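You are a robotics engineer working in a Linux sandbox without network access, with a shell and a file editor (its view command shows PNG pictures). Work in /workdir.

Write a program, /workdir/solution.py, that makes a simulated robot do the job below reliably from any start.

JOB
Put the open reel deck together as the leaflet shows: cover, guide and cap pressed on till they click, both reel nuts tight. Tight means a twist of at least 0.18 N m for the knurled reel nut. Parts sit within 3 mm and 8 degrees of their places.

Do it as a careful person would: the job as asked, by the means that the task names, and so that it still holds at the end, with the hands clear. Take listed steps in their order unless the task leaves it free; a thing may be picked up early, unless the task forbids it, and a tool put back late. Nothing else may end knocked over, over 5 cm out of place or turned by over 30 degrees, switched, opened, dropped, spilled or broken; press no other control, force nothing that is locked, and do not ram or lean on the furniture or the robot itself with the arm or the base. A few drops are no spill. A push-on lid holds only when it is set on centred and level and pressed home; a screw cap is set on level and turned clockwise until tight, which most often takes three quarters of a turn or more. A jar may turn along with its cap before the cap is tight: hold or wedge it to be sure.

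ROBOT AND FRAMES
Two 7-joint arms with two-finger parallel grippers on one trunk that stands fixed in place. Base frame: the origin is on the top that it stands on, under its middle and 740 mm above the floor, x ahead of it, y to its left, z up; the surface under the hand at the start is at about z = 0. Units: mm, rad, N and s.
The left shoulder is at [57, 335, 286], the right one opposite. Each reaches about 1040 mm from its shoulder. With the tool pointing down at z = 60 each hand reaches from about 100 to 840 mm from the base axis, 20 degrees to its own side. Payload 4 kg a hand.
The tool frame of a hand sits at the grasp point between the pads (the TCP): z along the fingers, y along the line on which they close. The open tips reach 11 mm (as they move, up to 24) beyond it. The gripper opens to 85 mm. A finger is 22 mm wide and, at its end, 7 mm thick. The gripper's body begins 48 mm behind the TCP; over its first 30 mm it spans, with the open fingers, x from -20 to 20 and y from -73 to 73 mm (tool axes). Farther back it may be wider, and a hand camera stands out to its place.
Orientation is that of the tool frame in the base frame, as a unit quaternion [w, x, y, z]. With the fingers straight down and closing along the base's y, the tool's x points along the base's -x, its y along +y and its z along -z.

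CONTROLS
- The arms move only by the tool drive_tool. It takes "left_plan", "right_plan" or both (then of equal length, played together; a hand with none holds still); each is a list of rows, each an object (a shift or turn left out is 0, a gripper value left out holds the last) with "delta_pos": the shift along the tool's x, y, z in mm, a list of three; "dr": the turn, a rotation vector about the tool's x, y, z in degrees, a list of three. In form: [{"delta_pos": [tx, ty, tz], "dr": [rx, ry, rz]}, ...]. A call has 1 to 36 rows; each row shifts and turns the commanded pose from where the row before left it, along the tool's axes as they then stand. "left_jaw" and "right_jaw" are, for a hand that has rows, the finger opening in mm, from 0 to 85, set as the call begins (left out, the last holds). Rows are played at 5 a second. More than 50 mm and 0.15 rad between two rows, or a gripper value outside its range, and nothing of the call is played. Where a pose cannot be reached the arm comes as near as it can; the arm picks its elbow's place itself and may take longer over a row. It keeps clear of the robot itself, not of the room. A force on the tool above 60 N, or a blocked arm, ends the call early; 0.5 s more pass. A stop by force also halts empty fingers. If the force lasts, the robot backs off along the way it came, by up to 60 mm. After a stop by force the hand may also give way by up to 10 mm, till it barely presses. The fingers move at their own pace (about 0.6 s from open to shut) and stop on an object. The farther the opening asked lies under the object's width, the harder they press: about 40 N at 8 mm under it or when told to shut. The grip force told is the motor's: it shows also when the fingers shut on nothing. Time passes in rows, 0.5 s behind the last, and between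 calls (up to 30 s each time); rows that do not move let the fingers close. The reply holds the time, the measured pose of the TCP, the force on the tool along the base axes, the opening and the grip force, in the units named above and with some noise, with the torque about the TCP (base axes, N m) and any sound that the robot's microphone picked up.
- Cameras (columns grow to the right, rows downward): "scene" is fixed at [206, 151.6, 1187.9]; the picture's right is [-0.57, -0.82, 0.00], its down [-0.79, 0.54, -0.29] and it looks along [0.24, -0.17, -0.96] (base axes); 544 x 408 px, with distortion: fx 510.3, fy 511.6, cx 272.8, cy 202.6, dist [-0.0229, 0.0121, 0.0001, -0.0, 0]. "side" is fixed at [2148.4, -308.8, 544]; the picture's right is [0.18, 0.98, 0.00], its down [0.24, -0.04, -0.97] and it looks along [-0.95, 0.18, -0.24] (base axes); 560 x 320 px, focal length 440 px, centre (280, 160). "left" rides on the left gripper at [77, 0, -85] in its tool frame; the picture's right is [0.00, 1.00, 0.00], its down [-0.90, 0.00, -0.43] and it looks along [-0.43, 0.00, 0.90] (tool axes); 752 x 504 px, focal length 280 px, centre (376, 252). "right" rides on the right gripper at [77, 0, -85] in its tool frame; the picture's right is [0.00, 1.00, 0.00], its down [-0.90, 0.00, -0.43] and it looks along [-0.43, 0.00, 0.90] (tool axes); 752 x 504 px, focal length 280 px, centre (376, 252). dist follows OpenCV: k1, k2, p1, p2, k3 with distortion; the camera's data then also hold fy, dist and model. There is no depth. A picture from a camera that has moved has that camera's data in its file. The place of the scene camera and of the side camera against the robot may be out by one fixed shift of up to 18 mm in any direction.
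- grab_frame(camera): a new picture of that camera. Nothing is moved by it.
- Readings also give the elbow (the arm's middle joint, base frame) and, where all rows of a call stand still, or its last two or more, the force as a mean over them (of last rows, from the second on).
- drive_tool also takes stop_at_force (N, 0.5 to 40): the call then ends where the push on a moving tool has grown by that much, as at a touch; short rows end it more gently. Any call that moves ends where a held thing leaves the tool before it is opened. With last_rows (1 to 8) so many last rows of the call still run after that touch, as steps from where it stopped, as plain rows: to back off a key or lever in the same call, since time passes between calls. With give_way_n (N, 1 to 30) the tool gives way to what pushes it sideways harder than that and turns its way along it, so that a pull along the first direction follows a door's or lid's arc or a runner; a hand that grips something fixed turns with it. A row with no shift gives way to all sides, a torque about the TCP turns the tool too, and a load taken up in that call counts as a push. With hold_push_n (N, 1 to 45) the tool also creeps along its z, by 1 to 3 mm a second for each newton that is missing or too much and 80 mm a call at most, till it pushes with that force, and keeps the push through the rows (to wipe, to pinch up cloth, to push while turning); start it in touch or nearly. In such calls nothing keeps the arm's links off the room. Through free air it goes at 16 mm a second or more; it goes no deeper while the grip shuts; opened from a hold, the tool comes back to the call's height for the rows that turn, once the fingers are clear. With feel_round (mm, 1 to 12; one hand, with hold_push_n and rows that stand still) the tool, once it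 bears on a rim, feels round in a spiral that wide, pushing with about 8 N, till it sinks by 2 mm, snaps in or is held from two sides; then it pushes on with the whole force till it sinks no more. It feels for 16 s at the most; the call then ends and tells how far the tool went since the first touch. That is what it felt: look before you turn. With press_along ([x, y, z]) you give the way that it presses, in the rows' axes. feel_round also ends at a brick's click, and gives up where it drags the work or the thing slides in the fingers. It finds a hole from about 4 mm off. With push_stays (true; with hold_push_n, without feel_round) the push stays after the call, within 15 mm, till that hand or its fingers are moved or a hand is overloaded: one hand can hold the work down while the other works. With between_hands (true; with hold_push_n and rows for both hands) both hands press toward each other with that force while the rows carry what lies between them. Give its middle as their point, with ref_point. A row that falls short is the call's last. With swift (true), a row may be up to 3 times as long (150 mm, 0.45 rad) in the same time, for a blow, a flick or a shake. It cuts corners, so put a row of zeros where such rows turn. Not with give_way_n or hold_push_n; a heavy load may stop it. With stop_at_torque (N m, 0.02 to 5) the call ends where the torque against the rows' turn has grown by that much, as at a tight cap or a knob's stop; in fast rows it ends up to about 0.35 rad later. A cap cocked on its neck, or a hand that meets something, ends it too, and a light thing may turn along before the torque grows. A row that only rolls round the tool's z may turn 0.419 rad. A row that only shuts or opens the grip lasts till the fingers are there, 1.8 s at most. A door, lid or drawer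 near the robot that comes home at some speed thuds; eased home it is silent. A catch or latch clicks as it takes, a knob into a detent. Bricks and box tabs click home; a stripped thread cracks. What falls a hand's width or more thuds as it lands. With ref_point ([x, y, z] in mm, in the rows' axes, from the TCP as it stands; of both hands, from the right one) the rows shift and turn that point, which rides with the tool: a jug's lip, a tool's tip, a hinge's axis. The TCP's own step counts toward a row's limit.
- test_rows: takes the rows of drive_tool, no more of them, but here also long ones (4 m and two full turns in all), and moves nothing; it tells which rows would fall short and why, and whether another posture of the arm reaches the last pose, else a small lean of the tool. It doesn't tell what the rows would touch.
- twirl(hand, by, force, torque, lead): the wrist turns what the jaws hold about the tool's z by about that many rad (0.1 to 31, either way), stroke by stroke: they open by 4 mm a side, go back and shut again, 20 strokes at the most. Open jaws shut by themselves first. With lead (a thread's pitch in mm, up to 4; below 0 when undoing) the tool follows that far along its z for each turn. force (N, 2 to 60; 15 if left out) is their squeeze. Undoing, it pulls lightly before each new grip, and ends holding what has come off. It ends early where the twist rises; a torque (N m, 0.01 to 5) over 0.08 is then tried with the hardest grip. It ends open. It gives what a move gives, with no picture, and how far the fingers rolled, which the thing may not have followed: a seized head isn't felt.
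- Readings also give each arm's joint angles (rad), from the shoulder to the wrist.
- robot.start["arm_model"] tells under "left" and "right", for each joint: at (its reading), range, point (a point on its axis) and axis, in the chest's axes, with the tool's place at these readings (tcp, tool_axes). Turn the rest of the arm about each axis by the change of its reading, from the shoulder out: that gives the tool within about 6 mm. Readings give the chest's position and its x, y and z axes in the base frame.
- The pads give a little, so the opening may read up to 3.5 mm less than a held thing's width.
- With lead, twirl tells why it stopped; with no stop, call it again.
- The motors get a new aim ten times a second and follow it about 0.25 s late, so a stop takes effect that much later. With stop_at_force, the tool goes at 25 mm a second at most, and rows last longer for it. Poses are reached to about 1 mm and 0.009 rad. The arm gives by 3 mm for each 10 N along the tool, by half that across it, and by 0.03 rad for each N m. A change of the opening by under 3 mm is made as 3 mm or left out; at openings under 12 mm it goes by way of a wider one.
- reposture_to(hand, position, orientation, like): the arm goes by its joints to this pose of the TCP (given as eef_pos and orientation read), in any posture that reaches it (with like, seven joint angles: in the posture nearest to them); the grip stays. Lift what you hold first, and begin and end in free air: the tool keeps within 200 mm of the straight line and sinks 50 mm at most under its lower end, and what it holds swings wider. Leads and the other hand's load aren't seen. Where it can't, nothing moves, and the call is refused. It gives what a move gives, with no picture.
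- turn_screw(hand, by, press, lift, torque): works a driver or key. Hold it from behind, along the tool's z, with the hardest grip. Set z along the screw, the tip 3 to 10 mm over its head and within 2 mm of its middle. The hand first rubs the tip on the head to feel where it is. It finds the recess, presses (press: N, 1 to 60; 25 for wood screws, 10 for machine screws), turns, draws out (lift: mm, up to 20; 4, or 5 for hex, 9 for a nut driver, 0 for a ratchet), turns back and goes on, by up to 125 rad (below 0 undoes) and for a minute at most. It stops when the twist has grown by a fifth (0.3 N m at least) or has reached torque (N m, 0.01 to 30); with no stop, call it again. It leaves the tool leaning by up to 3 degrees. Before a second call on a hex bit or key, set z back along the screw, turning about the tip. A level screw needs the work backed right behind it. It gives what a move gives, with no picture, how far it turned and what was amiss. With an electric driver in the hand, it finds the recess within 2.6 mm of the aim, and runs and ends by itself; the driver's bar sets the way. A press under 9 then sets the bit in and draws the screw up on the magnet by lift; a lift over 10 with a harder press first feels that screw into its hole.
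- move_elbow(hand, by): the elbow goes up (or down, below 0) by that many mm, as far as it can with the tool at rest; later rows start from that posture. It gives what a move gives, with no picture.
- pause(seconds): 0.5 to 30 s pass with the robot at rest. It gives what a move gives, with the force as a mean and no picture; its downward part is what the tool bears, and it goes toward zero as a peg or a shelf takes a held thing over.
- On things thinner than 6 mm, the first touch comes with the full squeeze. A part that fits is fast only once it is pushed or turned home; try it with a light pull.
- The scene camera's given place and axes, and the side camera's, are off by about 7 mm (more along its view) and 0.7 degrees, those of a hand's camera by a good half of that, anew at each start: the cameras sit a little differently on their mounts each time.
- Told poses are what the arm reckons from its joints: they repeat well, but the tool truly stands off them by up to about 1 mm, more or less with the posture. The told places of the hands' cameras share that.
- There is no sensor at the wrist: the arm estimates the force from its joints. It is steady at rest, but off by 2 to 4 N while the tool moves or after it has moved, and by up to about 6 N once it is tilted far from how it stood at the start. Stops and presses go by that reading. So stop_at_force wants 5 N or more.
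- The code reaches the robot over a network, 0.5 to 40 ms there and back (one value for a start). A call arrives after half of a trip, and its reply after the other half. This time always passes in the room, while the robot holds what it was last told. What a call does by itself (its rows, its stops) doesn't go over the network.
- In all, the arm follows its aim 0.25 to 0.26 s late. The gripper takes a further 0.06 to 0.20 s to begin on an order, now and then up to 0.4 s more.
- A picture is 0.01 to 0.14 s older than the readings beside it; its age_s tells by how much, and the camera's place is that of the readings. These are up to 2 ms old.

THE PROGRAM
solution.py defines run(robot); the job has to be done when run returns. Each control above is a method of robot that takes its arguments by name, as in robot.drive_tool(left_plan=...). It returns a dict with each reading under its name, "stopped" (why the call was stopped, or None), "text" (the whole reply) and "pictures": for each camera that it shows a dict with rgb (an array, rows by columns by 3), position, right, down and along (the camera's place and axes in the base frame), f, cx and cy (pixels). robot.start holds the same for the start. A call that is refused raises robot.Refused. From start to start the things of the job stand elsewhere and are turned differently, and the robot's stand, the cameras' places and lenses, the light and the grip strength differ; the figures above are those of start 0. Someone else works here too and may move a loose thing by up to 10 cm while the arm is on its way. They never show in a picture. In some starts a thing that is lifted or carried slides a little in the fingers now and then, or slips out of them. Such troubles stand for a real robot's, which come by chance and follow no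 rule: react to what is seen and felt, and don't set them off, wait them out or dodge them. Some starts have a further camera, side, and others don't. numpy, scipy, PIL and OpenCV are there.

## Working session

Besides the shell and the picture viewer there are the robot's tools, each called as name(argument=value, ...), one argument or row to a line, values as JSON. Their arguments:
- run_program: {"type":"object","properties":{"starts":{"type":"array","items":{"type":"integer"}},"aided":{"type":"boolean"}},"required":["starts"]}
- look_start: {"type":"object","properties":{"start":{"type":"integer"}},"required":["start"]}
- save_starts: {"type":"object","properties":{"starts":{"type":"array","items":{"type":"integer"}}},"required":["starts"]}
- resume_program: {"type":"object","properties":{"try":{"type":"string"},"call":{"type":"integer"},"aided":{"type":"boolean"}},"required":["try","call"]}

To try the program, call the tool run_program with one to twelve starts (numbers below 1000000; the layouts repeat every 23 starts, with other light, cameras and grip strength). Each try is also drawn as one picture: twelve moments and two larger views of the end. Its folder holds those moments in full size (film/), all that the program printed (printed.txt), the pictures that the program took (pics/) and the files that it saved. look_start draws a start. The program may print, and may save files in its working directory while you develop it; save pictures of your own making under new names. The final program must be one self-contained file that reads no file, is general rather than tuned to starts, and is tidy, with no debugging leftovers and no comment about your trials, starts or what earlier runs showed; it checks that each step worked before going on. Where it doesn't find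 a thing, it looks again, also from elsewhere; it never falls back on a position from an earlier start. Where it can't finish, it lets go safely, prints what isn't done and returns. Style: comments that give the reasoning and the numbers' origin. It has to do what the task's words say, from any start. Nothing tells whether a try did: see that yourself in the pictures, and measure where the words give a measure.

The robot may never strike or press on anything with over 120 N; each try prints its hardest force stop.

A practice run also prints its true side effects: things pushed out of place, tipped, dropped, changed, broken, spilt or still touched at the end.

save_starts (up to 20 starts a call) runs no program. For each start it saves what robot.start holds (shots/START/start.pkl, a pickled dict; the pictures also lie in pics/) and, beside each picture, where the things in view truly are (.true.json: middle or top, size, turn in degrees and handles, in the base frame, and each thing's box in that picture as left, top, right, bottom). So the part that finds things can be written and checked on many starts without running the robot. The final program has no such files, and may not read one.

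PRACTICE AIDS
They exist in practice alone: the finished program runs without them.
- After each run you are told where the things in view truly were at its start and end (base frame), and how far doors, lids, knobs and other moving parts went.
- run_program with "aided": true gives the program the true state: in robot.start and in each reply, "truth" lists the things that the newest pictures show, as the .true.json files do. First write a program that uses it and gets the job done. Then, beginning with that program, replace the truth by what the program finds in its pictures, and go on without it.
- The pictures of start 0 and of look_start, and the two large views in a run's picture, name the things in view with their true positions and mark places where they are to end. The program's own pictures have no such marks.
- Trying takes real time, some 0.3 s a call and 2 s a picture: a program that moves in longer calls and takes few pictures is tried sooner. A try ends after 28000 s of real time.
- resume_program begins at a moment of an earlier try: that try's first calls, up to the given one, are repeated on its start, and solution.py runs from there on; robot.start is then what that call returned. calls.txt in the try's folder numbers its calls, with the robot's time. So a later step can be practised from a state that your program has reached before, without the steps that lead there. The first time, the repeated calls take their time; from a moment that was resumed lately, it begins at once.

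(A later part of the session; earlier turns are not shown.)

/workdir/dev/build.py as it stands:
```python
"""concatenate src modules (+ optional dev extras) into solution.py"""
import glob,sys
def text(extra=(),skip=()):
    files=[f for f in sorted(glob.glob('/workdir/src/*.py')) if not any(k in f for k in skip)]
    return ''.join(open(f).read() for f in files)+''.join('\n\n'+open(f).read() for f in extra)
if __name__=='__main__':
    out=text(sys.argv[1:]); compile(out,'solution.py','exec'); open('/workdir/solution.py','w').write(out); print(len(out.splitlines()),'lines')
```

```bash
cd /workdir; cat src/50_world.py src/70_survey.py src/40_models.py
```

```text
# ---------------------------------------------------------------------------
# What is known about the table.
# ---------------------------------------------------------------------------

class Part:
    """One part: where it is (None while that isn't known) and whether it is on the deck yet."""

    def __init__(self, step, name, kind, seat):
        self.step, self.name, self.kind, self.seat = step, name, kind, seat
        self.T, self.last_seen, self.fitted = None, None, False
        self.hints = []             # other poses at which the survey may have seen it
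        self.mirages = []           # solids round places where something else has been taken for it
        self.is_faint = False       # whether a search of the whole desk has missed it
        self.seen_by = None         # the arm that has measured T from close by
        self.shunned = []           # poses of the hand from which a grip has failed
        self.cornered = False       # whether no grip with the usual room was found

    def solid(self):
        return self.kind.body.moved(self.T)

    def is_near_seat(self, deck, height):
        """Whether it is on its post, at most that high over its seat. The post centres it, and keeps
        a small round part upright; beside the post, it would be 12 mm off or more."""
        off = inv(deck @ self.seat.T) @ self.T
        if self.kind in (COVER, REEL):
            is_straight = min(gap(turn(Z, degrees * DEG), off)[1] for degrees in self.kind.turns) < 6 * DEG
        else:
            is_straight = off[2, 2] > np.cos(15 * DEG)
        return is_straight and norm(off[:2, 3]) < 5 and off[2, 3] < height

    def lose(self, T):
        """It is no longer where it was known to be, at T."""
        self.T, self.last_seen, self.seen_by = None, T[:3, 3], None

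    def rule_out(self, T):
        """What is at T only looks like it."""
        self.mirages.append(rod(*T[:2, 3], 4, 0, 200))

    def disbelieve(self):
        """It can't be taken where it seems to be; perhaps that is a shadow or a reflection."""
        self.rule_out(self.T)
        self.lose(self.T)


class World:
    """Poses of everything found so far, and the solids that follow from them."""

    def __init__(self):
        self.deck, self.leaflet, self.boards, self.arms = None, None, [], []
        self.parts = [Part(*step) for step in STEPS]

    def known(self, without=()):
        return [part for part in self.parts if part.T is not None and part not in without]

    def arms_near(self, point):
        return sorted(self.arms, key=lambda arm: norm(arm.chain.shoulder - point))

    def blinds(self, without=()):
        """What may hide a part from a camera."""
        solids = [rod(*arm.chain.shoulder[:2], 48, 0, 340) for arm in self.arms]
        if self.deck is not None:
            solids += [s.moved(self.deck) for s in DECK_BODY]
        if self.leaflet is not None:
            solids.append(LEAFLET_BODY[0].moved(self.leaflet))
        return solids + [part.solid() for part in self.known(without)]

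    def shaded(self, views, *without):
        """The views, told what hides what; the parts that are looked for hide nothing."""
        for view in views:
            view.shade(self.blinds(without))
        return views

    def fixtures(self):
        """The deck and the boards with all that stands out from them."""
        deck = [] if self.deck is None else [s.moved(self.deck) for s in (*DECK_BODY, *DECK_FITTINGS, *POSTS.values())]
        return deck + [s.moved(board) for board in self.boards for s in (BOARD_BODY, *BOARD_POSTS)]

    def obstacles(self, arm, without=(), links=False):
        """What that arm's hand, or its links, must keep clear of."""
        # Until the leaflet, the tallest thing on the table, is found, it may be anywhere.
        solids = [TABLE.moved(pose(265 * Z)) if self.leaflet is None else TABLE, *POLE]
        for other in self.arms:
            if other is not arm:
                solids += other.as_solids()
            if other is not arm or not links:
                solids.append(rod(*other.chain.shoulder[:2], 52, 0, 350))
        if self.leaflet is not None:
            solids += [s.moved(self.leaflet) for s in LEAFLET_BODY]
        return solids + self.fixtures() + [part.solid() for part in self.known(without)]


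# ---------------------------------------------------------------------------
# Finding the deck, the leaflet and the boards.
# ---------------------------------------------------------------------------

LEVEL = np.array([1, 1, 0, 0, 0, 0.008])    # spread of a thing that only shifts and turns on a level
MOVED = 112                                 # someone may move a thing by up to 10 cm


def level_poses(T, xs, ys, degrees):
    """A grid of shifts and turns in the frame T."""
    g = grid(xs, ys, degrees)
    return T @ pose(g * (1, 1, 0)) @ turn(Z, g[:, 2] * DEG)


def search(wire, poses, views, step):
    """The best of poses, which lie about step mm apart, improved; and its score."""
    scores = match(wire.thinned(60), poses, views, 3)
    best, score = climb(lambda T: match(wire, T, views, 1.5), poses[np.argsort(-scores)[:25]], LEVEL * step / 2)
    return best[0], score[0]


def find_deck(robot, world):
    """Roughly from the scene camera, or else from a hand; the deck's wire scores about 0.65
    on the deck and up to 0.45 elsewhere."""
    poses = level_poses(pose(PLATE * Z), np.arange(200, 850, 12), np.arange(-450, 450, 12), np.arange(0, 360, 6))
    world.deck, score = search(DECK_WIRE, poses, [View(robot.grab_frame(camera='scene')['pictures']['scene'])], 12)
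    for arm in world.arms:
        if score > 0.5:
            return
        world.deck = None
        view = arm.look_at(np.array([480, 0.2 * arm.chain.shoulder[1], PLATE]), 450)
        arm.retire()
        world.deck, score = search(DECK_WIRE, poses, [view], 12)
    if score < 0.4:
        raise Trouble('the deck was not found')


def calibrate(deck, views, lens):
    """Fit the deck and the camera's mount together. Till then each picture shows the deck
    somewhere else, by up to 15 mm, so its edges are first looked for view by view."""
    as_seen = []
    for view in views:
        view.shade([])
        near = deck @ pose(grid(*[np.arange(-20, 21, 4)] * 3))
        starts = near[np.argsort(-match(DECK_WIRE, near, [view], 3))[:8]]
        best, _ = climb(lambda T: match(DECK_WIRE, T, [view], 1.5), starts, np.array([2, 2, 2, 0.005, 0.005, 0.01]))
        as_seen.append(best[0])
    return refine(DECK_FINE, deck, views, (8, 8, 0.1, 0.002, 0.002, 0.03), (40, 5, 3, 2, 1.5), lens, as_seen)


def white_balance(deck, views, lens):
    """Take the deck's plate, most of which is bare, as this camera's white."""
    plate = grid(np.arange(-140, 141, 8), np.arange(-80, 116, 8), [0.0])
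    colours = []
    for view in views:
        pixels, depth = view.project(deck, plate)
        colours.append(view.sample(view.rgb, pixels)[view.shows(pixels, depth)])
    lens.gains = 1 / np.median(np.vstack(colours), 0)


def survey_deck(arm, world):
    """Look at the deck from several sides and with several rolls of the hand: that gives both
    its pose, as this arm reckons, and how the camera sits on its mount."""
    views = [arm.look_at(place(world.deck, 0, 0, 0), 400)]
    near = np.arange(-48, 49, 6)
    world.deck, _ = search(DECK_WIRE, level_poses(world.deck, near, near, np.arange(-4, 5, 2)), views, 6)
    if world.leaflet is None:
        front = [views[0]]
        for x in (-80, 80):
            front.append(arm.look_at(place(world.deck, x, 200, 40), 420, front, slant=30))
        poses = level_poses(world.deck @ pose(-PLATE * Z), np.arange(-160, 161, 10), np.arange(220, 481, 10),
                            np.arange(-36, 37, 3))
        world.leaflet, _ = search(LEAFLET_WIRE, poses, front, 10)
    for _ in range(4):
        views.append(arm.look_at(place(world.deck, 0, -10, 0), 240, views, slant=42, fresh_roll=True))
    arm.deck, share = calibrate(world.deck, views, arm.lens)
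    if share < 0.6:     # nine in ten of the samples find their edge when the fit is right
        raise Trouble(f'the {arm.hand} camera does not make out the deck')
    white_balance(arm.deck, views, arm.lens)
    world.deck = arm.deck


def follow_deck(arm):
    """Look for the deck anew; if it has been moved, so has all that is on it. Returns whether it has."""
    world, views = arm.world, []
    for _ in range(2):
        views.append(arm.look_at(arm.deck[:3, 3], 330, views, slant=20))
    near = np.arange(-MOVED, MOVED, 7)
    T, _ = search(DECK_WIRE, level_poses(arm.deck, near, near, np.arange(-30, 31, 3)), views, 7)
    T, share = refine(DECK_WIRE, T, views, 2 * LEVEL)
    if share < 0.4 or np.less(gap(T, arm.deck), (2, DEG)).all():
        return False
    shift = T @ inv(arm.deck)
    for part in world.known():
        if part.T[2, 3] > PLATE:
            part.T = shift @ part.T
    for knower in (world, *world.arms):
        knower.deck = shift @ knower.deck
    return True


def survey_side(arm, world, side):
    """Four pictures that cover the table on one side of the deck (side is -1 or 1)."""
    return [arm.look_at(place(world.deck, side * x, y, -PLATE), 300)
            for x, y in ((265, -105), (430, -105), (430, 105), (265, 105))]


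def find_board(world, side, views):
    """The board on that side. Its wire is the same both ways round; its reel stands toward the back."""
    poses = level_poses(world.deck @ pose(-PLATE * Z), side * np.arange(250, 430, 6), np.arange(-150, 151, 6),
                        np.arange(-24, 25, 2))
    board, _ = search(BOARD_WIRE, poses, world.shaded(views), 6)
    return refine(BOARD_WIRE, board, views, 3 * LEVEL)[0]


# ---------------------------------------------------------------------------
# The things of the job, as measured on them (mm). The deck's frame has x to the right, y to
# the back and its origin in the middle of the top plate; a part's origin is its centre.
# ---------------------------------------------------------------------------

PLATE = 68.0            # height of the deck's top plate over the table
BOARD = 9.0             # thickness of the two boards
TABLE = box(-3000, 3000, -3000, 3000, -500, 0)
SUPPLY, TAKE_UP, GUIDE_POST, ROLLER_POST, HEADS = (-80, 50), (80, 50), (-85, -56), (78, -64), (0, -53)

DECK_MARKS = [ring(31, 0.9, at=SUPPLY, step=5), ring(31, 0.9, at=TAKE_UP, step=5),              # grey discs
              rectangle(-133.5, -82.5, -112.5, -87.5, 0.9), rectangle(-136, -80, -115, -85, 0.9),   # meter
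              block(-31.6, 31.6, -66.5, -39.4, 0.9, 6.9)]                                       # head plate
DECK_FINE = Wire(*DECK_MARKS)
DECK_WIRE = Wire(*(marks[::2] for marks in DECK_MARKS), rectangle(-54, 54, -116, -100.3, 3, 8),
                 *(line((x, -122, 2), (x, 125, 2), step=10) for x in (-165, -152, 152, 165)),
                 *(line((-152, y, 0), (152, y, 0), step=14) for y in (-122, 125)))
DECK_BODY = [box(-165, 165, -126, 129, -PLATE, 0), box(-165, -152, -126, 129, 0, 4),
             box(152, 165, -126, 129, 0, 4)]
DECK_FITTINGS = [box(-58, 58, -120, -96, 0, 12),                # the keys, with room to spare
                 box(-32, 32, -67, -39, 0, 15), rod(67, -50, 3.5, 0, 15)]           # heads, capstan
POSTS = {SUPPLY: rod(*SUPPLY, 4.5, 0, 38), TAKE_UP: rod(*TAKE_UP, 4.5, 0, 38),
         GUIDE_POST: rod(*GUIDE_POST, 4, 0, 14), ROLLER_POST: rod(*ROLLER_POST, 4.5, 0, 22.5)}

# A board's frame lies on the table; its reel sits on a post toward its +y end.
BOARD_WIRE = Wire(block(-95, 95, -155, 155, 0, BOARD, step=10))
BOARD_BODY = box(-95, 95, -155, 155, 0, BOARD)
BOARD_POSTS = [rod(0, 75, 13, 0, 44), rod(0, 75, 4.5, 0, 54),
               *(rod(x, y, 4, 0, 18) for x, y in ((-45.5, -38), (45.5, -38), (-45.5, -114), (59, -114)))]
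REEL_STAND = (0, 75, 50)

# The leaflet leans back on a stand with a foot and struts; the arms have to pass over its top edge.
LEAFLET_CORNERS = [(-210, -95, 2), (210, -95, 2), (210, 58, 264), (-210, 58, 264)]
LEAFLET_WIRE = Wire(*(line(LEAFLET_CORNERS[i - 1], LEAFLET_CORNERS[i], Z, -Y, step=20) for i in range(4)))
LEAFLET_BODY = [link(-93, 0, 62, 264, 212, 6), box(-212, 212, -95, 100, 0, 8),
                box(-212, 212, -5, 90, 0, 150), link(62, 255, 95, 0, 212, 6)]

# The camera pole between the arms, with the lever of its clamp.
POLE = [rod(0, 0, 60, 0, 1200), box(-100, 115, -35, 35, 0, 145)]


def reel_wire():
    """The upper flange with its three windows; spokes point to 90, 210 and 330 degrees."""
    rows = [ring(63.5, 6, 90, 0, step=7), ring(63.5, -6, 0, 0, step=7), ring(4.5, 6)]
    window = np.vstack([ring(54.5, 6, arc=(-11, 71), step=6), ring(20.5, 6, arc=(-2, 62)),
                        *(line(*(place(turn(Z, a * DEG), r, side * half, 6) for r, half in ((19, 9.5), (51, 17))))
                          for a, side in ((-30, 1), (90, -1)))])
    for k in range(3):
        R = turn(Z, k * 120 * DEG)[:3, :3]
        rows.append(np.column_stack([window[:, :12].reshape(-1, 3).dot(R.T).reshape(-1, 12), window[:, 12]]))
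    return Wire(*rows)


REEL_WIRE = reel_wire()


class Kind:
    """A sort of part: its body, its edges, its patches of colour and the score that these usually
    reach on it; the most pitch (degrees) of a grip in which it can be fitted, and the turns about
    its axis in which it may end. Streaks help to know it, but have no fixed place to measure by."""

    def __init__(self, body, wire, patches, usual, width=None, either_way_up=False, most_pitch=45,
                 turns=range(0, 360, 15), streaks=()):
        self.body, self.wire, self.patches, self.usual = body, wire, patches, usual
        self.either_way_up, self.most_pitch, self.turns = either_way_up, most_pitch, turns
        self.look = Wire(wire.rows, *streaks)
        self.width, self.height = width or 2 * body.half[1], 2 * body.half[2]
        self.least_width = self.width - 5       # the pads give by up to 3.5 mm
        self.balls = as_balls(body.skin(max(5, body.half[0] / 5)))

    def opening(self, width, tight):
        """The opening at which the fingers pass a part of that width; a reel's window leaves little room."""
        return min(85, width + (7 if tight or self is REEL else 16))


def turned(radius, half, *details, crease=0.5):
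    """The wire of a cylinder, with further details."""
    return Wire(ring(radius, half, 90, 0, crease), ring(radius, -half, -90, 0, crease),
                flanks(radius, -half, half), *details)


def on_faces(radius, half, step=3.0):
    return np.vstack([ring(radius, half, step=step), ring(radius, -half, -90, -90, step=step)])


def on_side(radius, z):
    return ring(radius, z, 0, 0, step=8)


COVER = Kind(box(-35.5, 35.5, -17.5, 17.5, -12, 12),
             Wire(block(-35.2, 35.2, -17.3, 17.3, -12, 12, weight=0.5),
                  rectangle(-28, 28, -1.6, 1.6, 12, weight=0.5),                            # the stripe on top
                  *(line((-32, y, -12), (32, y, -12), -Z, -Z, 0.5) for y in (-14.3, 14.3))),  # the walls, from below
             dict(teal=Wire(*(line(a - 30 * X, a + 30 * X, n, n, step=15) for n in (Z, -Z, Y, -Y)
                              for a in (n * (0, 17.5, 12) + np.cross(n, X) * s * (0, 10, 6) for s in (1, -1))))),
             0.6, most_pitch=15, turns=(0, 180))
ROLLER = Kind(rod(0, 0, 13, -7, 7), turned(12.9, 6.6, on_faces(4.4, 6.8), on_faces(6.7, 7), crease=0.2),
              dict(dark=Wire(on_faces(10, 7, 8), on_side(13, 0))), 0.72, either_way_up=True)
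GUIDE = Kind(rod(0, 0, 12, -9, 9),
             Wire(ring(11.9, 8.8, 90, 0, 0.6), ring(11.9, -8.7, -90, 0, 0.6), ring(11.8, 5, 0, 0, 0.5),
                  ring(11.8, -5, 0, 0, 0.5), flanks(10, -4, 4)),
             dict(brass=Wire(on_faces(8, 9, 8), on_side(10, 0))), 0.52)
CAP = Kind(rod(0, 0, 9.5, -6.5, 6.5),
           Wire(ring(9.3, 4.9, 65, 0, step=1.5), ring(9.3, -6.3, -90, -90, step=2), ring(9.3, -6.3, 0, 0, 0.7),
                flanks(9.5, -6, 4.5), ring(3.8, -6.3, -90, -90, step=2)),
           dict(steel=Wire(ring(4, 6, step=5), ring(7, 5.7, step=7), ring(7, -6.5, -90, -90, step=7))), 0.4,
           streaks=[line(9.5 * out - 5 * Z, 9.5 * out + 4 * Z, out, out, 0.6)     # the lights' mirror images
                    for out in turn(Z, np.arange(0, 360, 15) * DEG)[:, :3, 0]])
CAP_SKIN = Wire(*(ring(radius, z, slope, slope, step=3.5) for radius, z, slope in (
    (2, 6.3, 90), (4.5, 6.1, 85), (7, 5.7, 75), (9.4, 2.5, 0), (9.4, -3, 0), (2, -6.5, -90), (6, -6.5, -90))))
PLATTER = Kind(rod(0, 0, 26, -7, 7), turned(25.8, 6.7, on_faces(4.6, 7, 2)),
               dict(dark=Wire(on_faces(12, 7, 12), on_faces(22, 7, 14))), 0.68, either_way_up=True)
NUT = Kind(rod(0, 0, 14, -8.5, 8.5),
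           Wire(ring(12.3, 8.1, 90, 0, 0.7), ring(13.8, -8.3, -90, 0, 0.6), ring(12.6, -4, 0, 0), flanks(12.7, -4, 8),
                on_faces(3.3, 8, 1.5)),
           dict(steel=Wire(ring(8, 8.5, step=5)), dark=Wire(ring(9, -8.5, -90, -90, step=6), on_side(13.5, -6.3))),
           0.66, width=25, most_pitch=0)
REEL = Kind(rod(0, 0, 63.5, -6, 6), REEL_WIRE, dict(red=Wire(on_faces(59, 6, 15), on_faces(13, 6, 10))),
            0.68, width=10, either_way_up=True, most_pitch=30, turns=(0, 120, 240))


class Seat:
    """A part's place on the deck: on which post, its underside how high, and whether it clicks.
    Less than entered above that, it is on the post rather than on its tip: a push fit begins to
    bear 1 to 3 mm up, and a nut 6 mm up, where the thread begins."""

    def __init__(self, kind, at, level, post_top, entered=8.0, clicks=False):
        self.T, self.rise = pose((*at, level + kind.height / 2)), post_top - level
        self.at, self.entered, self.clicks = at, entered, clicks


# The leaflet's steps by their numbers; within a step the order is free.
STEPS = [(2, 'head cover', COVER, Seat(COVER, HEADS, 0, 15, 5, clicks=True)),
         (3, 'pinch roller', ROLLER, Seat(ROLLER, ROLLER_POST, 1.5, 22.5)),
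         (3, 'tape guide', GUIDE, Seat(GUIDE, GUIDE_POST, 1.5, 14, 6, clicks=True)),
         (4, 'roller cap', CAP, Seat(CAP, ROLLER_POST, 16, 22.5, 3.5, clicks=True)),
         (5, 'supply platter', PLATTER, Seat(PLATTER, SUPPLY, 2, 38)),
         (5, 'take-up platter', PLATTER, Seat(PLATTER, TAKE_UP, 2, 38)),
         (6, 'silver reel', REEL, Seat(REEL, SUPPLY, 16, 38)),
         (6, 'red reel', REEL, Seat(REEL, TAKE_UP, 16, 38)),
         (7, 'supply nut', NUT, Seat(NUT, SUPPLY, 28, 38)),
         (7, 'take-up nut', NUT, Seat(NUT, TAKE_UP, 28, 38))]
```

```bash
cd /workdir; cat src/72_finding.py
```

```text
# ---------------------------------------------------------------------------
# Finding the parts.
# ---------------------------------------------------------------------------

HINT, LIKELY, SURE = 0.42, 0.62, 0.8    # steps of likeness: worth a closer look, taken for it, beyond doubt
STANDING, OVERTURNED, FALLEN = range(3)  # ways a part may lie: upright, in any level stance, or anyhow and on anything


def ground(world, spots):
    """For places on the table: the height of what lies there, and, beside a board, the vector
    from the board's edge to the place."""
    height, beside = np.zeros(len(spots)), np.full((len(spots), 3), 1e3)
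    for T, body, top in [(board, BOARD_BODY, BOARD) for board in world.boards] + [(world.deck, DECK_BODY[0], PLATE)]:
        local = move(inv(T @ body.T), spots) * (1, 1, 0)
        out = (local - local.clip(-body.half, body.half)) @ T[:3, :3].T
        height[norm(out, axis=1) < 0.01] = top
        if body is BOARD_BODY:
            beside = np.where(norm(out, axis=1, keepdims=True) < norm(beside, axis=1, keepdims=True), out, beside)
    return height, beside


def stances(kind, every):
    """The orientations in which a part can rest on a level: upright, or with every, all of them."""
    def turned_round(R, span, step):
        return turn(Z, np.arange(0, span, step) * DEG) @ R
    flat, side, head = np.eye(4), turn(X, np.pi / 2), turn(X, np.pi)
    if kind is REEL:
        return turned_round(flat, 120, 8)
    if kind is COVER:
        ways = [turned_round(flat, 180, 9)]
        others = [turned_round(head, 180, 9), turned_round(side, 360, 9), turned_round(turn(Y, np.pi / 2), 360, 15)]
    else:
        ways = [flat[None]]
        others = [turned_round(side, 180, 18)] if kind.either_way_up else [head[None], turned_round(side, 360, 18)]
    return np.concatenate(ways + others * every)


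def resting(kind, R, spots, height, beside):
    """A part's poses at spots in the stance R: level, and tipped off a board's edge onto the table."""
    points = move(R, kind.balls[:, :3])
    half, spots = -points[:, 2].min(), spots * (1, 1, 0)
    near = (height == 0) & (norm(beside, axis=1) < norm(points[:, :2], axis=1).max() + 4)
    away, out = norm(beside[near], axis=1), unit(beside[near])
    reach, tilt = (out @ points.T).max(1), 0
    for _ in range(4):      # its underside lies on the edge, and its far rim on the table
        overhang = ((away - half * np.sin(tilt)) / np.cos(tilt)).clip(0, reach)
        tilt = np.arcsin(np.minimum(BOARD / (reach + overhang), 0.75))
    z = BOARD - overhang * np.sin(tilt) + half * np.cos(tilt)
    tipped = pose(spots[near] + z[:, None] * Z) @ turn(np.cross(Z, out), tilt)
    return np.concatenate([pose(spots + (height + half)[:, None] * Z), tipped]) @ R


def supports(world, part, spots):
    """The places where the part may have come down: spots on the ground, and once more those that
    lie over another part, on top of that. Each with its height and its vector from a board's edge."""
    height, beside = ground(world, spots)
    layers = [(spots, height, beside)]
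    for other in world.known([part]):
        on = other.solid().distance(spots[:, 0], spots[:, 1], other.T[2, 3]) < 0
        layers.append((spots[on], 0 * height[on] + other.solid().high[2], beside[on]))
    return map(np.concatenate, zip(*layers))


def guesses(world, part, spots, views, ways):
    """The poses in which the part may rest level at spots, or sit on its post or stand."""
    kind = part.kind
    spots, height, beside = supports(world, part, spots) if ways == FALLEN else (spots, *ground(world, spots))
    poses = [world.deck @ pose(h * Z) @ part.seat.T for h in np.arange(0, part.seat.rise + 2, 2)]
    poses += [board @ pose(REEL_STAND) for board in world.boards if kind is REEL]
    poses = [T @ stances(kind, False) for T in poses if norm(spots[:, :2] - T[:2, 3], axis=1).min() < 10]
    if kind is not REEL:    # most places have the wrong colour for it, however it lies
        keep = tint(kind.patches, pose(spots * (1, 1, 0) + (height + kind.height / 2)[:, None] * Z), views) > 0.12
        spots, height, beside = spots[keep], height[keep], beside[keep]
    return np.concatenate(poses + [resting(kind, R, spots, height, beside) for R in stances(kind, ways > STANDING)])


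def tumbles(world, part, spots, views):
    """Poses in which the part may lean on something near spots after a fall, its lowest point on
    some support. They are too many to try all: random ones are scored on blurred edges, and the
    best improved."""
    kind, random = part.kind, np.random.default_rng(0)
    size, centre = norm(kind.body.half[1:]) if kind.body.is_round else norm(kind.body.half), spots.mean(0)
    radius = norm(spots - centre, axis=1).max()
    feet, height, _ = supports(world, part, disc(centre, radius + size, 1.5))
    feet[:, 2] = height
    props = np.zeros(len(feet), bool)
    for solid in world.fixtures() + [other.solid() for other in world.known([part])]:
        props |= (solid.high[2] > height + 3) & (solid.distance(*feet.T) < 2 * size)
    if not props.any():
        return np.zeros((0, 4, 4))
    R = pose(R=Rotation.random(4000, random_state=0).as_matrix())
    R = R[R[:, 2, 2] > 0.2] if kind is REEL else R
    points = move(R, kind.balls[:, :3])
    R[:, :3, 3] = -points[np.arange(len(R)), points[..., 2].argmin(1)]
    poses = pose(random.choice(feet[props], 150000)) @ random.choice(R, 150000)
    poses = poses[norm((poses[:, :3, 3] - centre)[:, :2], axis=1) < radius]
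    colour = colour_fit(part, poses, views)
    keep = np.argsort(-colour)[:40000]
    wire = kind.look.thinned(50)
    scores = match(wire, poses[keep], views, 4) * colour[keep]
    return climb(lambda T: match(wire, T, views, 2.2) * colour_fit(part, T, views) * room_fit(world, part, T),
                 poses[keep[np.argsort(-scores)[:150]]], np.repeat([2.5, 3 / size], 3), 5, 40)[0]


def colour_fit(part, poses, views):
    """Wrong colours take up to 60 % off a score. The silver reel mirrors its surroundings, so it
    only has to be not red. The chrome cap has no colour of its own either; what tells it from a
    shadow or a corner are its glints, which give it a mottle of 0.18 or more."""
    share = tint(part.kind.patches, poses, views)
    if part.kind is CAP:
        share *= np.clip((mottle(CAP_SKIN, poses, views) - 0.08) / 0.1, 0, 1)
    return 0.4 + 0.6 * (1 - share if part.name == 'silver reel' else share)


def room_fit(world, part, poses):
    """A small part can't lie inside another thing: past the 2 mm that poses may be off, each
    millimetre takes 15 % off its score. Posts go through holes, though, and reels have windows."""
    if part.kind in (COVER, REEL):
        return np.ones(len(poses))
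    solids = [solid for solid in world.fixtures() if solid.half[1] > 5] + [TABLE]
    solids += [other.solid() for other in world.known([part]) if other.kind is not REEL]
    return np.clip(1.3 + 0.15 * clearance(balls_at(poses, part.kind.balls), solids, 0), 0.3, 1)


def likeness(part, poses, views):
    """How well the pictures show the part at each pose; about 1 where it is."""
    return match(part.kind.look, poses, views, 1.2) * colour_fit(part, poses, views) / part.kind.usual


def improved(part, starts, views, spread=(1.2, 1.2, 0.4, 0.04, 0.04, 0.05)):
    """The starts moved to where the likeness is greatest, and that likeness, the best first."""
    turning = min(1, 25 / part.kind.body.half[0])   # a big part's rim goes a long way for a small turn
    return climb(lambda T: likeness(part, T, views), starts, spread * np.repeat([1, turning], 3), 5, 40)


def sightings(world, part, spots, views, ways, count=1):
    """The count likeliest poses of the part at spots, with their likeness, the best first.
    Leaning ones are tried only if no level one is beyond doubt; being freer, they fit anything
    better by about 8 %, which is taken off."""
    found = likeliest(world, part, guesses(world, part, spots, world.shaded(views, part), ways), views, count)
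    if ways == FALLEN and not any(score > SURE for _, score in found):
        leaning = likeliest(world, part, tumbles(world, part, spots, views), views, count)
        found += [(T, 0.92 * score) for T, score in leaning]
    best = []
    for T, score in sorted(found, key=lambda found: -found[1]):
        if all(norm(T[:3, 3] - other[:3, 3]) > part.kind.body.half[1] for other, _ in best):
            best.append((T, score))
    return best[:count]


def likeliest(world, part, poses, views, count):
    """Enough of the best of poses for count sightings, improved and with their likeness."""
    for solid in world.blinds([part]) + part.mirages:   # not in another thing, such as the leaflet with its drawings
        poses = poses[solid.distance(*poses[:, :3, 3].T) > 3]
    if not len(poses):
        return []
    colour = colour_fit(part, poses, views)
    keep = np.argsort(-colour)[:max(200, (colour > 0.55).sum())]
    scores = match(part.kind.look.thinned(70), poses[keep], views, 2.2) * colour[keep]
    best = keep[np.argsort(-scores)[:3000]]
    scores = np.sort(scores)[::-1][:3000] * room_fit(world, part, poses[best])
    poses, scores = improved(part, distinct(poses[best], scores, 3 * count + 6), views)
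    return list(zip(poses, scores * room_fit(world, part, poses)))


def distinct(poses, scores, count):
    """The best poses that differ from each other by 7 mm or by 40 degrees of their axis."""
    poses, best = poses[np.argsort(-scores)], []
    while len(poses) and len(best) < count:
        best.append(poses[0])
        apart = norm(poses[:, :3, 3] - best[-1][:3, 3], axis=1) > 7
        poses = poses[apart | (poses[:, :3, 2] @ best[-1][:3, 2] < np.cos(40 * DEG))]
    return best


def disc(centre, radius, step):
    spots = grid(*[np.arange(-(radius // step), radius // step + 1) * step] * 2, [0])
    return centre * (1, 1, 0) + spots[norm(spots, axis=1) <= radius]


def settled(kind, T, views):
    """T fitted finely. Tilts are measured to about 2 degrees, and a part on a board's edge leans
    by 9 or more: so less than 6 is taken as none."""
    T, _ = refine(kind.wire, T, views, (1.5, 1.5, 0.7, 0.05, 0.05, 0.05), (2.5, 1.5))
    up = unit(T[2, :3] * (np.abs(T[2, :3]) > 0.1))
    T = nudge(T, np.r_[0, 0, 0, np.cross(T[:3, :3] @ up, Z)])
    return refine(kind.wire, T, views, (1, 1, 0.5, 0, 0, 0.02), (1.5,))[0]


def open_end(kind, T, views):
    """Cover, guide and cap are open at one end only. Below 0 if the pictures show that at the lower
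    end of T, above 0 if at the upper, and 0 if they show no end. A hole is at most 0.4 times as
    bright as the face round it, the middle of a closed end at least 0.7 times; the cover's closed
    end is known by its stripe, which is less teal than the rest by 0.4 or more."""
    if kind is COVER:
        middle, face = (grid(np.arange(-24, 25, 2.0), ys, [0]) for ys in ([0], [-7, 7]))
    else:
        middle, face = disc(np.zeros(3), 3.5, 0.7), ring(6.5, 0, step=1.5)[:, :3]
    votes = 0
    for view, end in itertools.product(views, (-1, 1)):
        centre = end * kind.height / 2 * Z
        pixels, depth = view.project(T, centre + np.vstack([middle, face]))
        if end * unit(view.eye(T) - centre)[2] < 0.38 or view.shows(pixels, depth).mean() < 0.85:
            continue
        if kind is COVER:
            inner, outer = np.split(view.sample(view.colours()['teal'], pixels) / 255, [len(middle)])
            votes += end * (0.6 - 3 * (outer.mean() - inner.mean()))
        else:
            inner, outer = np.split(view.sample(view.rgb, pixels).mean(1) + 1, [len(middle)])
            votes += end * np.log(0.56 * np.percentile(outer, 15) / np.percentile(inner, 15))
    return votes


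def inspect(arm, part, T, expected=False):
    """Measure the part, which should be near T, from close by: from two sides, or up to four while
    there is doubt. Returns whether it is there. If it is expected just at T, that pose is preferred
    to any that is not clearly likelier, and a hint of it will do."""
    world, kind, views, origin = arm.world, part.kind, [], T
    one_ended = kind in (COVER, GUIDE, CAP)
    for count in range(1, 5):
        doubted_end = T[:3, 2] if count > 2 and one_ended else None
        views.append(arm.look_at(T[:3, 3], 230 if kind is REEL else 175, views, slant=30, along=doubted_end))
        if count == 1:
            continue
        found, score = (sightings(world, part, disc(T[:3, 3], 14, 2), views, FALLEN) + [(None, 0)])[0]
        if expected:
            (as_left,), (its_score,) = improved(part, [origin], views)
            if its_score > 0.85 * score:
                found, score = as_left, max(score, its_score)
        if score < HINT:
            if count == 2 and T is part.T:      # it was known to be here, so it gets a third look
                continue
            return False
        T = settled(kind, found, views)
        end = open_end(kind, T, views) if one_ended else -1
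        if score > SURE and abs(end) > 0.3:
            break
    if score < LIKELY - 0.1 * part.is_faint and not (expected and norm((T - origin)[:2, 3]) < 2.5):
        return False
    upside_down = end > 0 or (T[2, 2] < -0.1 and (kind.either_way_up or end == 0))
    part.T, part.seen_by, part.hints = T @ turn(X, np.pi * upside_down), arm, []
    take_stock(world, part, views)
    return True


def take_stock(world, centre, views):
    """Measure the neighbours of the part centre anew: the fingers will pass within millimetres of
    them, each arm reckons a little differently, and someone may have moved one."""
    for i, board in enumerate(world.boards):
        T, share = refine(BOARD_WIRE, board, world.shaded(views), 1.5 * LEVEL, (3, 1.5))
        if share > 0.5:
            world.boards[i] = T
    for part in world.known([centre]):
        if not part.fitted and norm(part.T[:3, 3] - centre.T[:3, 3]) < 160:
            (T,), (score,) = improved(part, [part.T], world.shaded(views, part))
            if score > LIKELY:
                part.T = settled(part.kind, T, views)
            elif score < HINT:
                for T, score in sightings(world, part, disc(part.T[:3, 3], MOVED, 3), views, STANDING):
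                    if score > SURE:
                        part.T, part.seen_by = T, None


def look_round(world, part, centre, slant):
    """The poses within 135 mm of centre that are worth a closer look for the part."""
    arm, views = world.arms_near(centre)[0], []
    target = centre * (1, 1, 0) + ground(world, centre[None])[0] * Z
    try:
        for _ in range(2):
            views.append(arm.look_at(target, 270, views, slant=slant))
    except Trouble:     # not every place can be looked at
        return []
    return [T for T, score in sightings(world, part, disc(centre, 135, 3), views, FALLEN, 5) if score > HINT]


def clues(world, part, slant, xs, ys):
    """Yields poses at which a lost part may be: round where it was last seen, where else the survey
    had a hint of it, and then outward from that place over a grid in the deck's frame."""
    start = world.deck[:3, 3] if part.last_seen is None else part.last_seen
    yield from look_round(world, part, start, slant)
    while part.hints:
        yield part.hints.pop(0)
    for centre in sorted(move(world.deck, grid(xs, ys, [-PLATE])), key=lambda centre: norm(centre - start)):
        yield from look_round(world, part, centre, slant)


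def follow_up(world, part, poses):
    """Look closely at one of poses after the other; returns whether the part has been found."""
    for T in poses:
        with contextlib.suppress(Trouble):
            if inspect(world.arms_near(T[:3, 3])[0], part, T):
                return True
        part.rule_out(T)
    return False


def track_down(world, part):
    """Go over the desk, which runs along the deck, twice: the second time from other places, at a
    lower angle, and content with a poorer likeness. In between, the parts known only from afar are
    looked at closely, for this one may have been taken for one of them."""
    for sweep in ((20, np.arange(-630, 631, 180), [-150, 30, 210]),
                  (42, np.arange(-540, 541, 180), [-200, -50, 120, 300])):
        if follow_up(world, part, clues(world, part, *sweep)):
            return
        part.mirages, part.is_faint = [], True
        for other in world.known():
            if other.seen_by is None and not other.fitted and not follow_up(world, other, [other.T]):
                other.lose(other.T)
    raise GiveUp(f'the {part.name} is nowhere to be seen')


def survey(robot, world):
    """Find the deck, the leaflet, the boards and, roughly, the parts; those that stay hidden are
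    searched for when their turn comes."""
    for arm in world.arms:
        arm.retire()
    find_deck(robot, world)
    sides = []
    for arm in world.arms:
        survey_deck(arm, world)
        side = np.sign(arm.chain.shoulder[1] * world.deck[1, 0])
        views = survey_side(arm, world, side)
        world.boards.append(find_board(world, side, views))
        sides.append((move(world.deck, grid(side * np.arange(170, 545, 4), np.arange(-245, 230, 4), [-PLATE])), views))
    # The plainest come first: their places are then ruled out for the others.
    for kind in (REEL, PLATTER, COVER, ROLLER, NUT, GUIDE, CAP):
        for part in (part for part in world.parts if part.kind is kind):
            ways = OVERTURNED if kind is GUIDE else STANDING    # the others look much the same on their heads
            found = [found for spots, views in sides for found in sightings(world, part, spots, views, ways, 3)]
            found.sort(key=lambda found: -found[1])
            part.hints = [T for T, score in found if score > 0.3]     # a half hidden part scores that low
            if found and found[0][1] > LIKELY:
                part.T = part.hints.pop(0)
    for kind in (PLATTER, NUT):     # of two alike, the one farther left goes to the supply spindle
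        supply, take_up = (part for part in world.parts if part.kind is kind)
        if take_up.T is not None and (supply.T - take_up.T)[:3, 3] @ world.deck[:3, 0] > 0:
            supply.T, take_up.T = take_up.T, supply.T
    for part in world.parts:
        if part.T is None:
            follow_up(world, part, part.hints)
            part.hints = []
```

```bash
cd /workdir; python3 dev/build.py; python3 dev/lint.py; awk 'length>120' solution.py | wc -l; grep -n -i -E "truth|pickle|open\(|trial|start [0-9]|run [0-9]|debug|TODO" solution.py; cp solution.py /tmp/sol_clean1.py
```

```text
2138 lines
unused def run
undefined set()
0
861:        """Set the opening and wait for the fingers, which may start 0.6 s late."""
```

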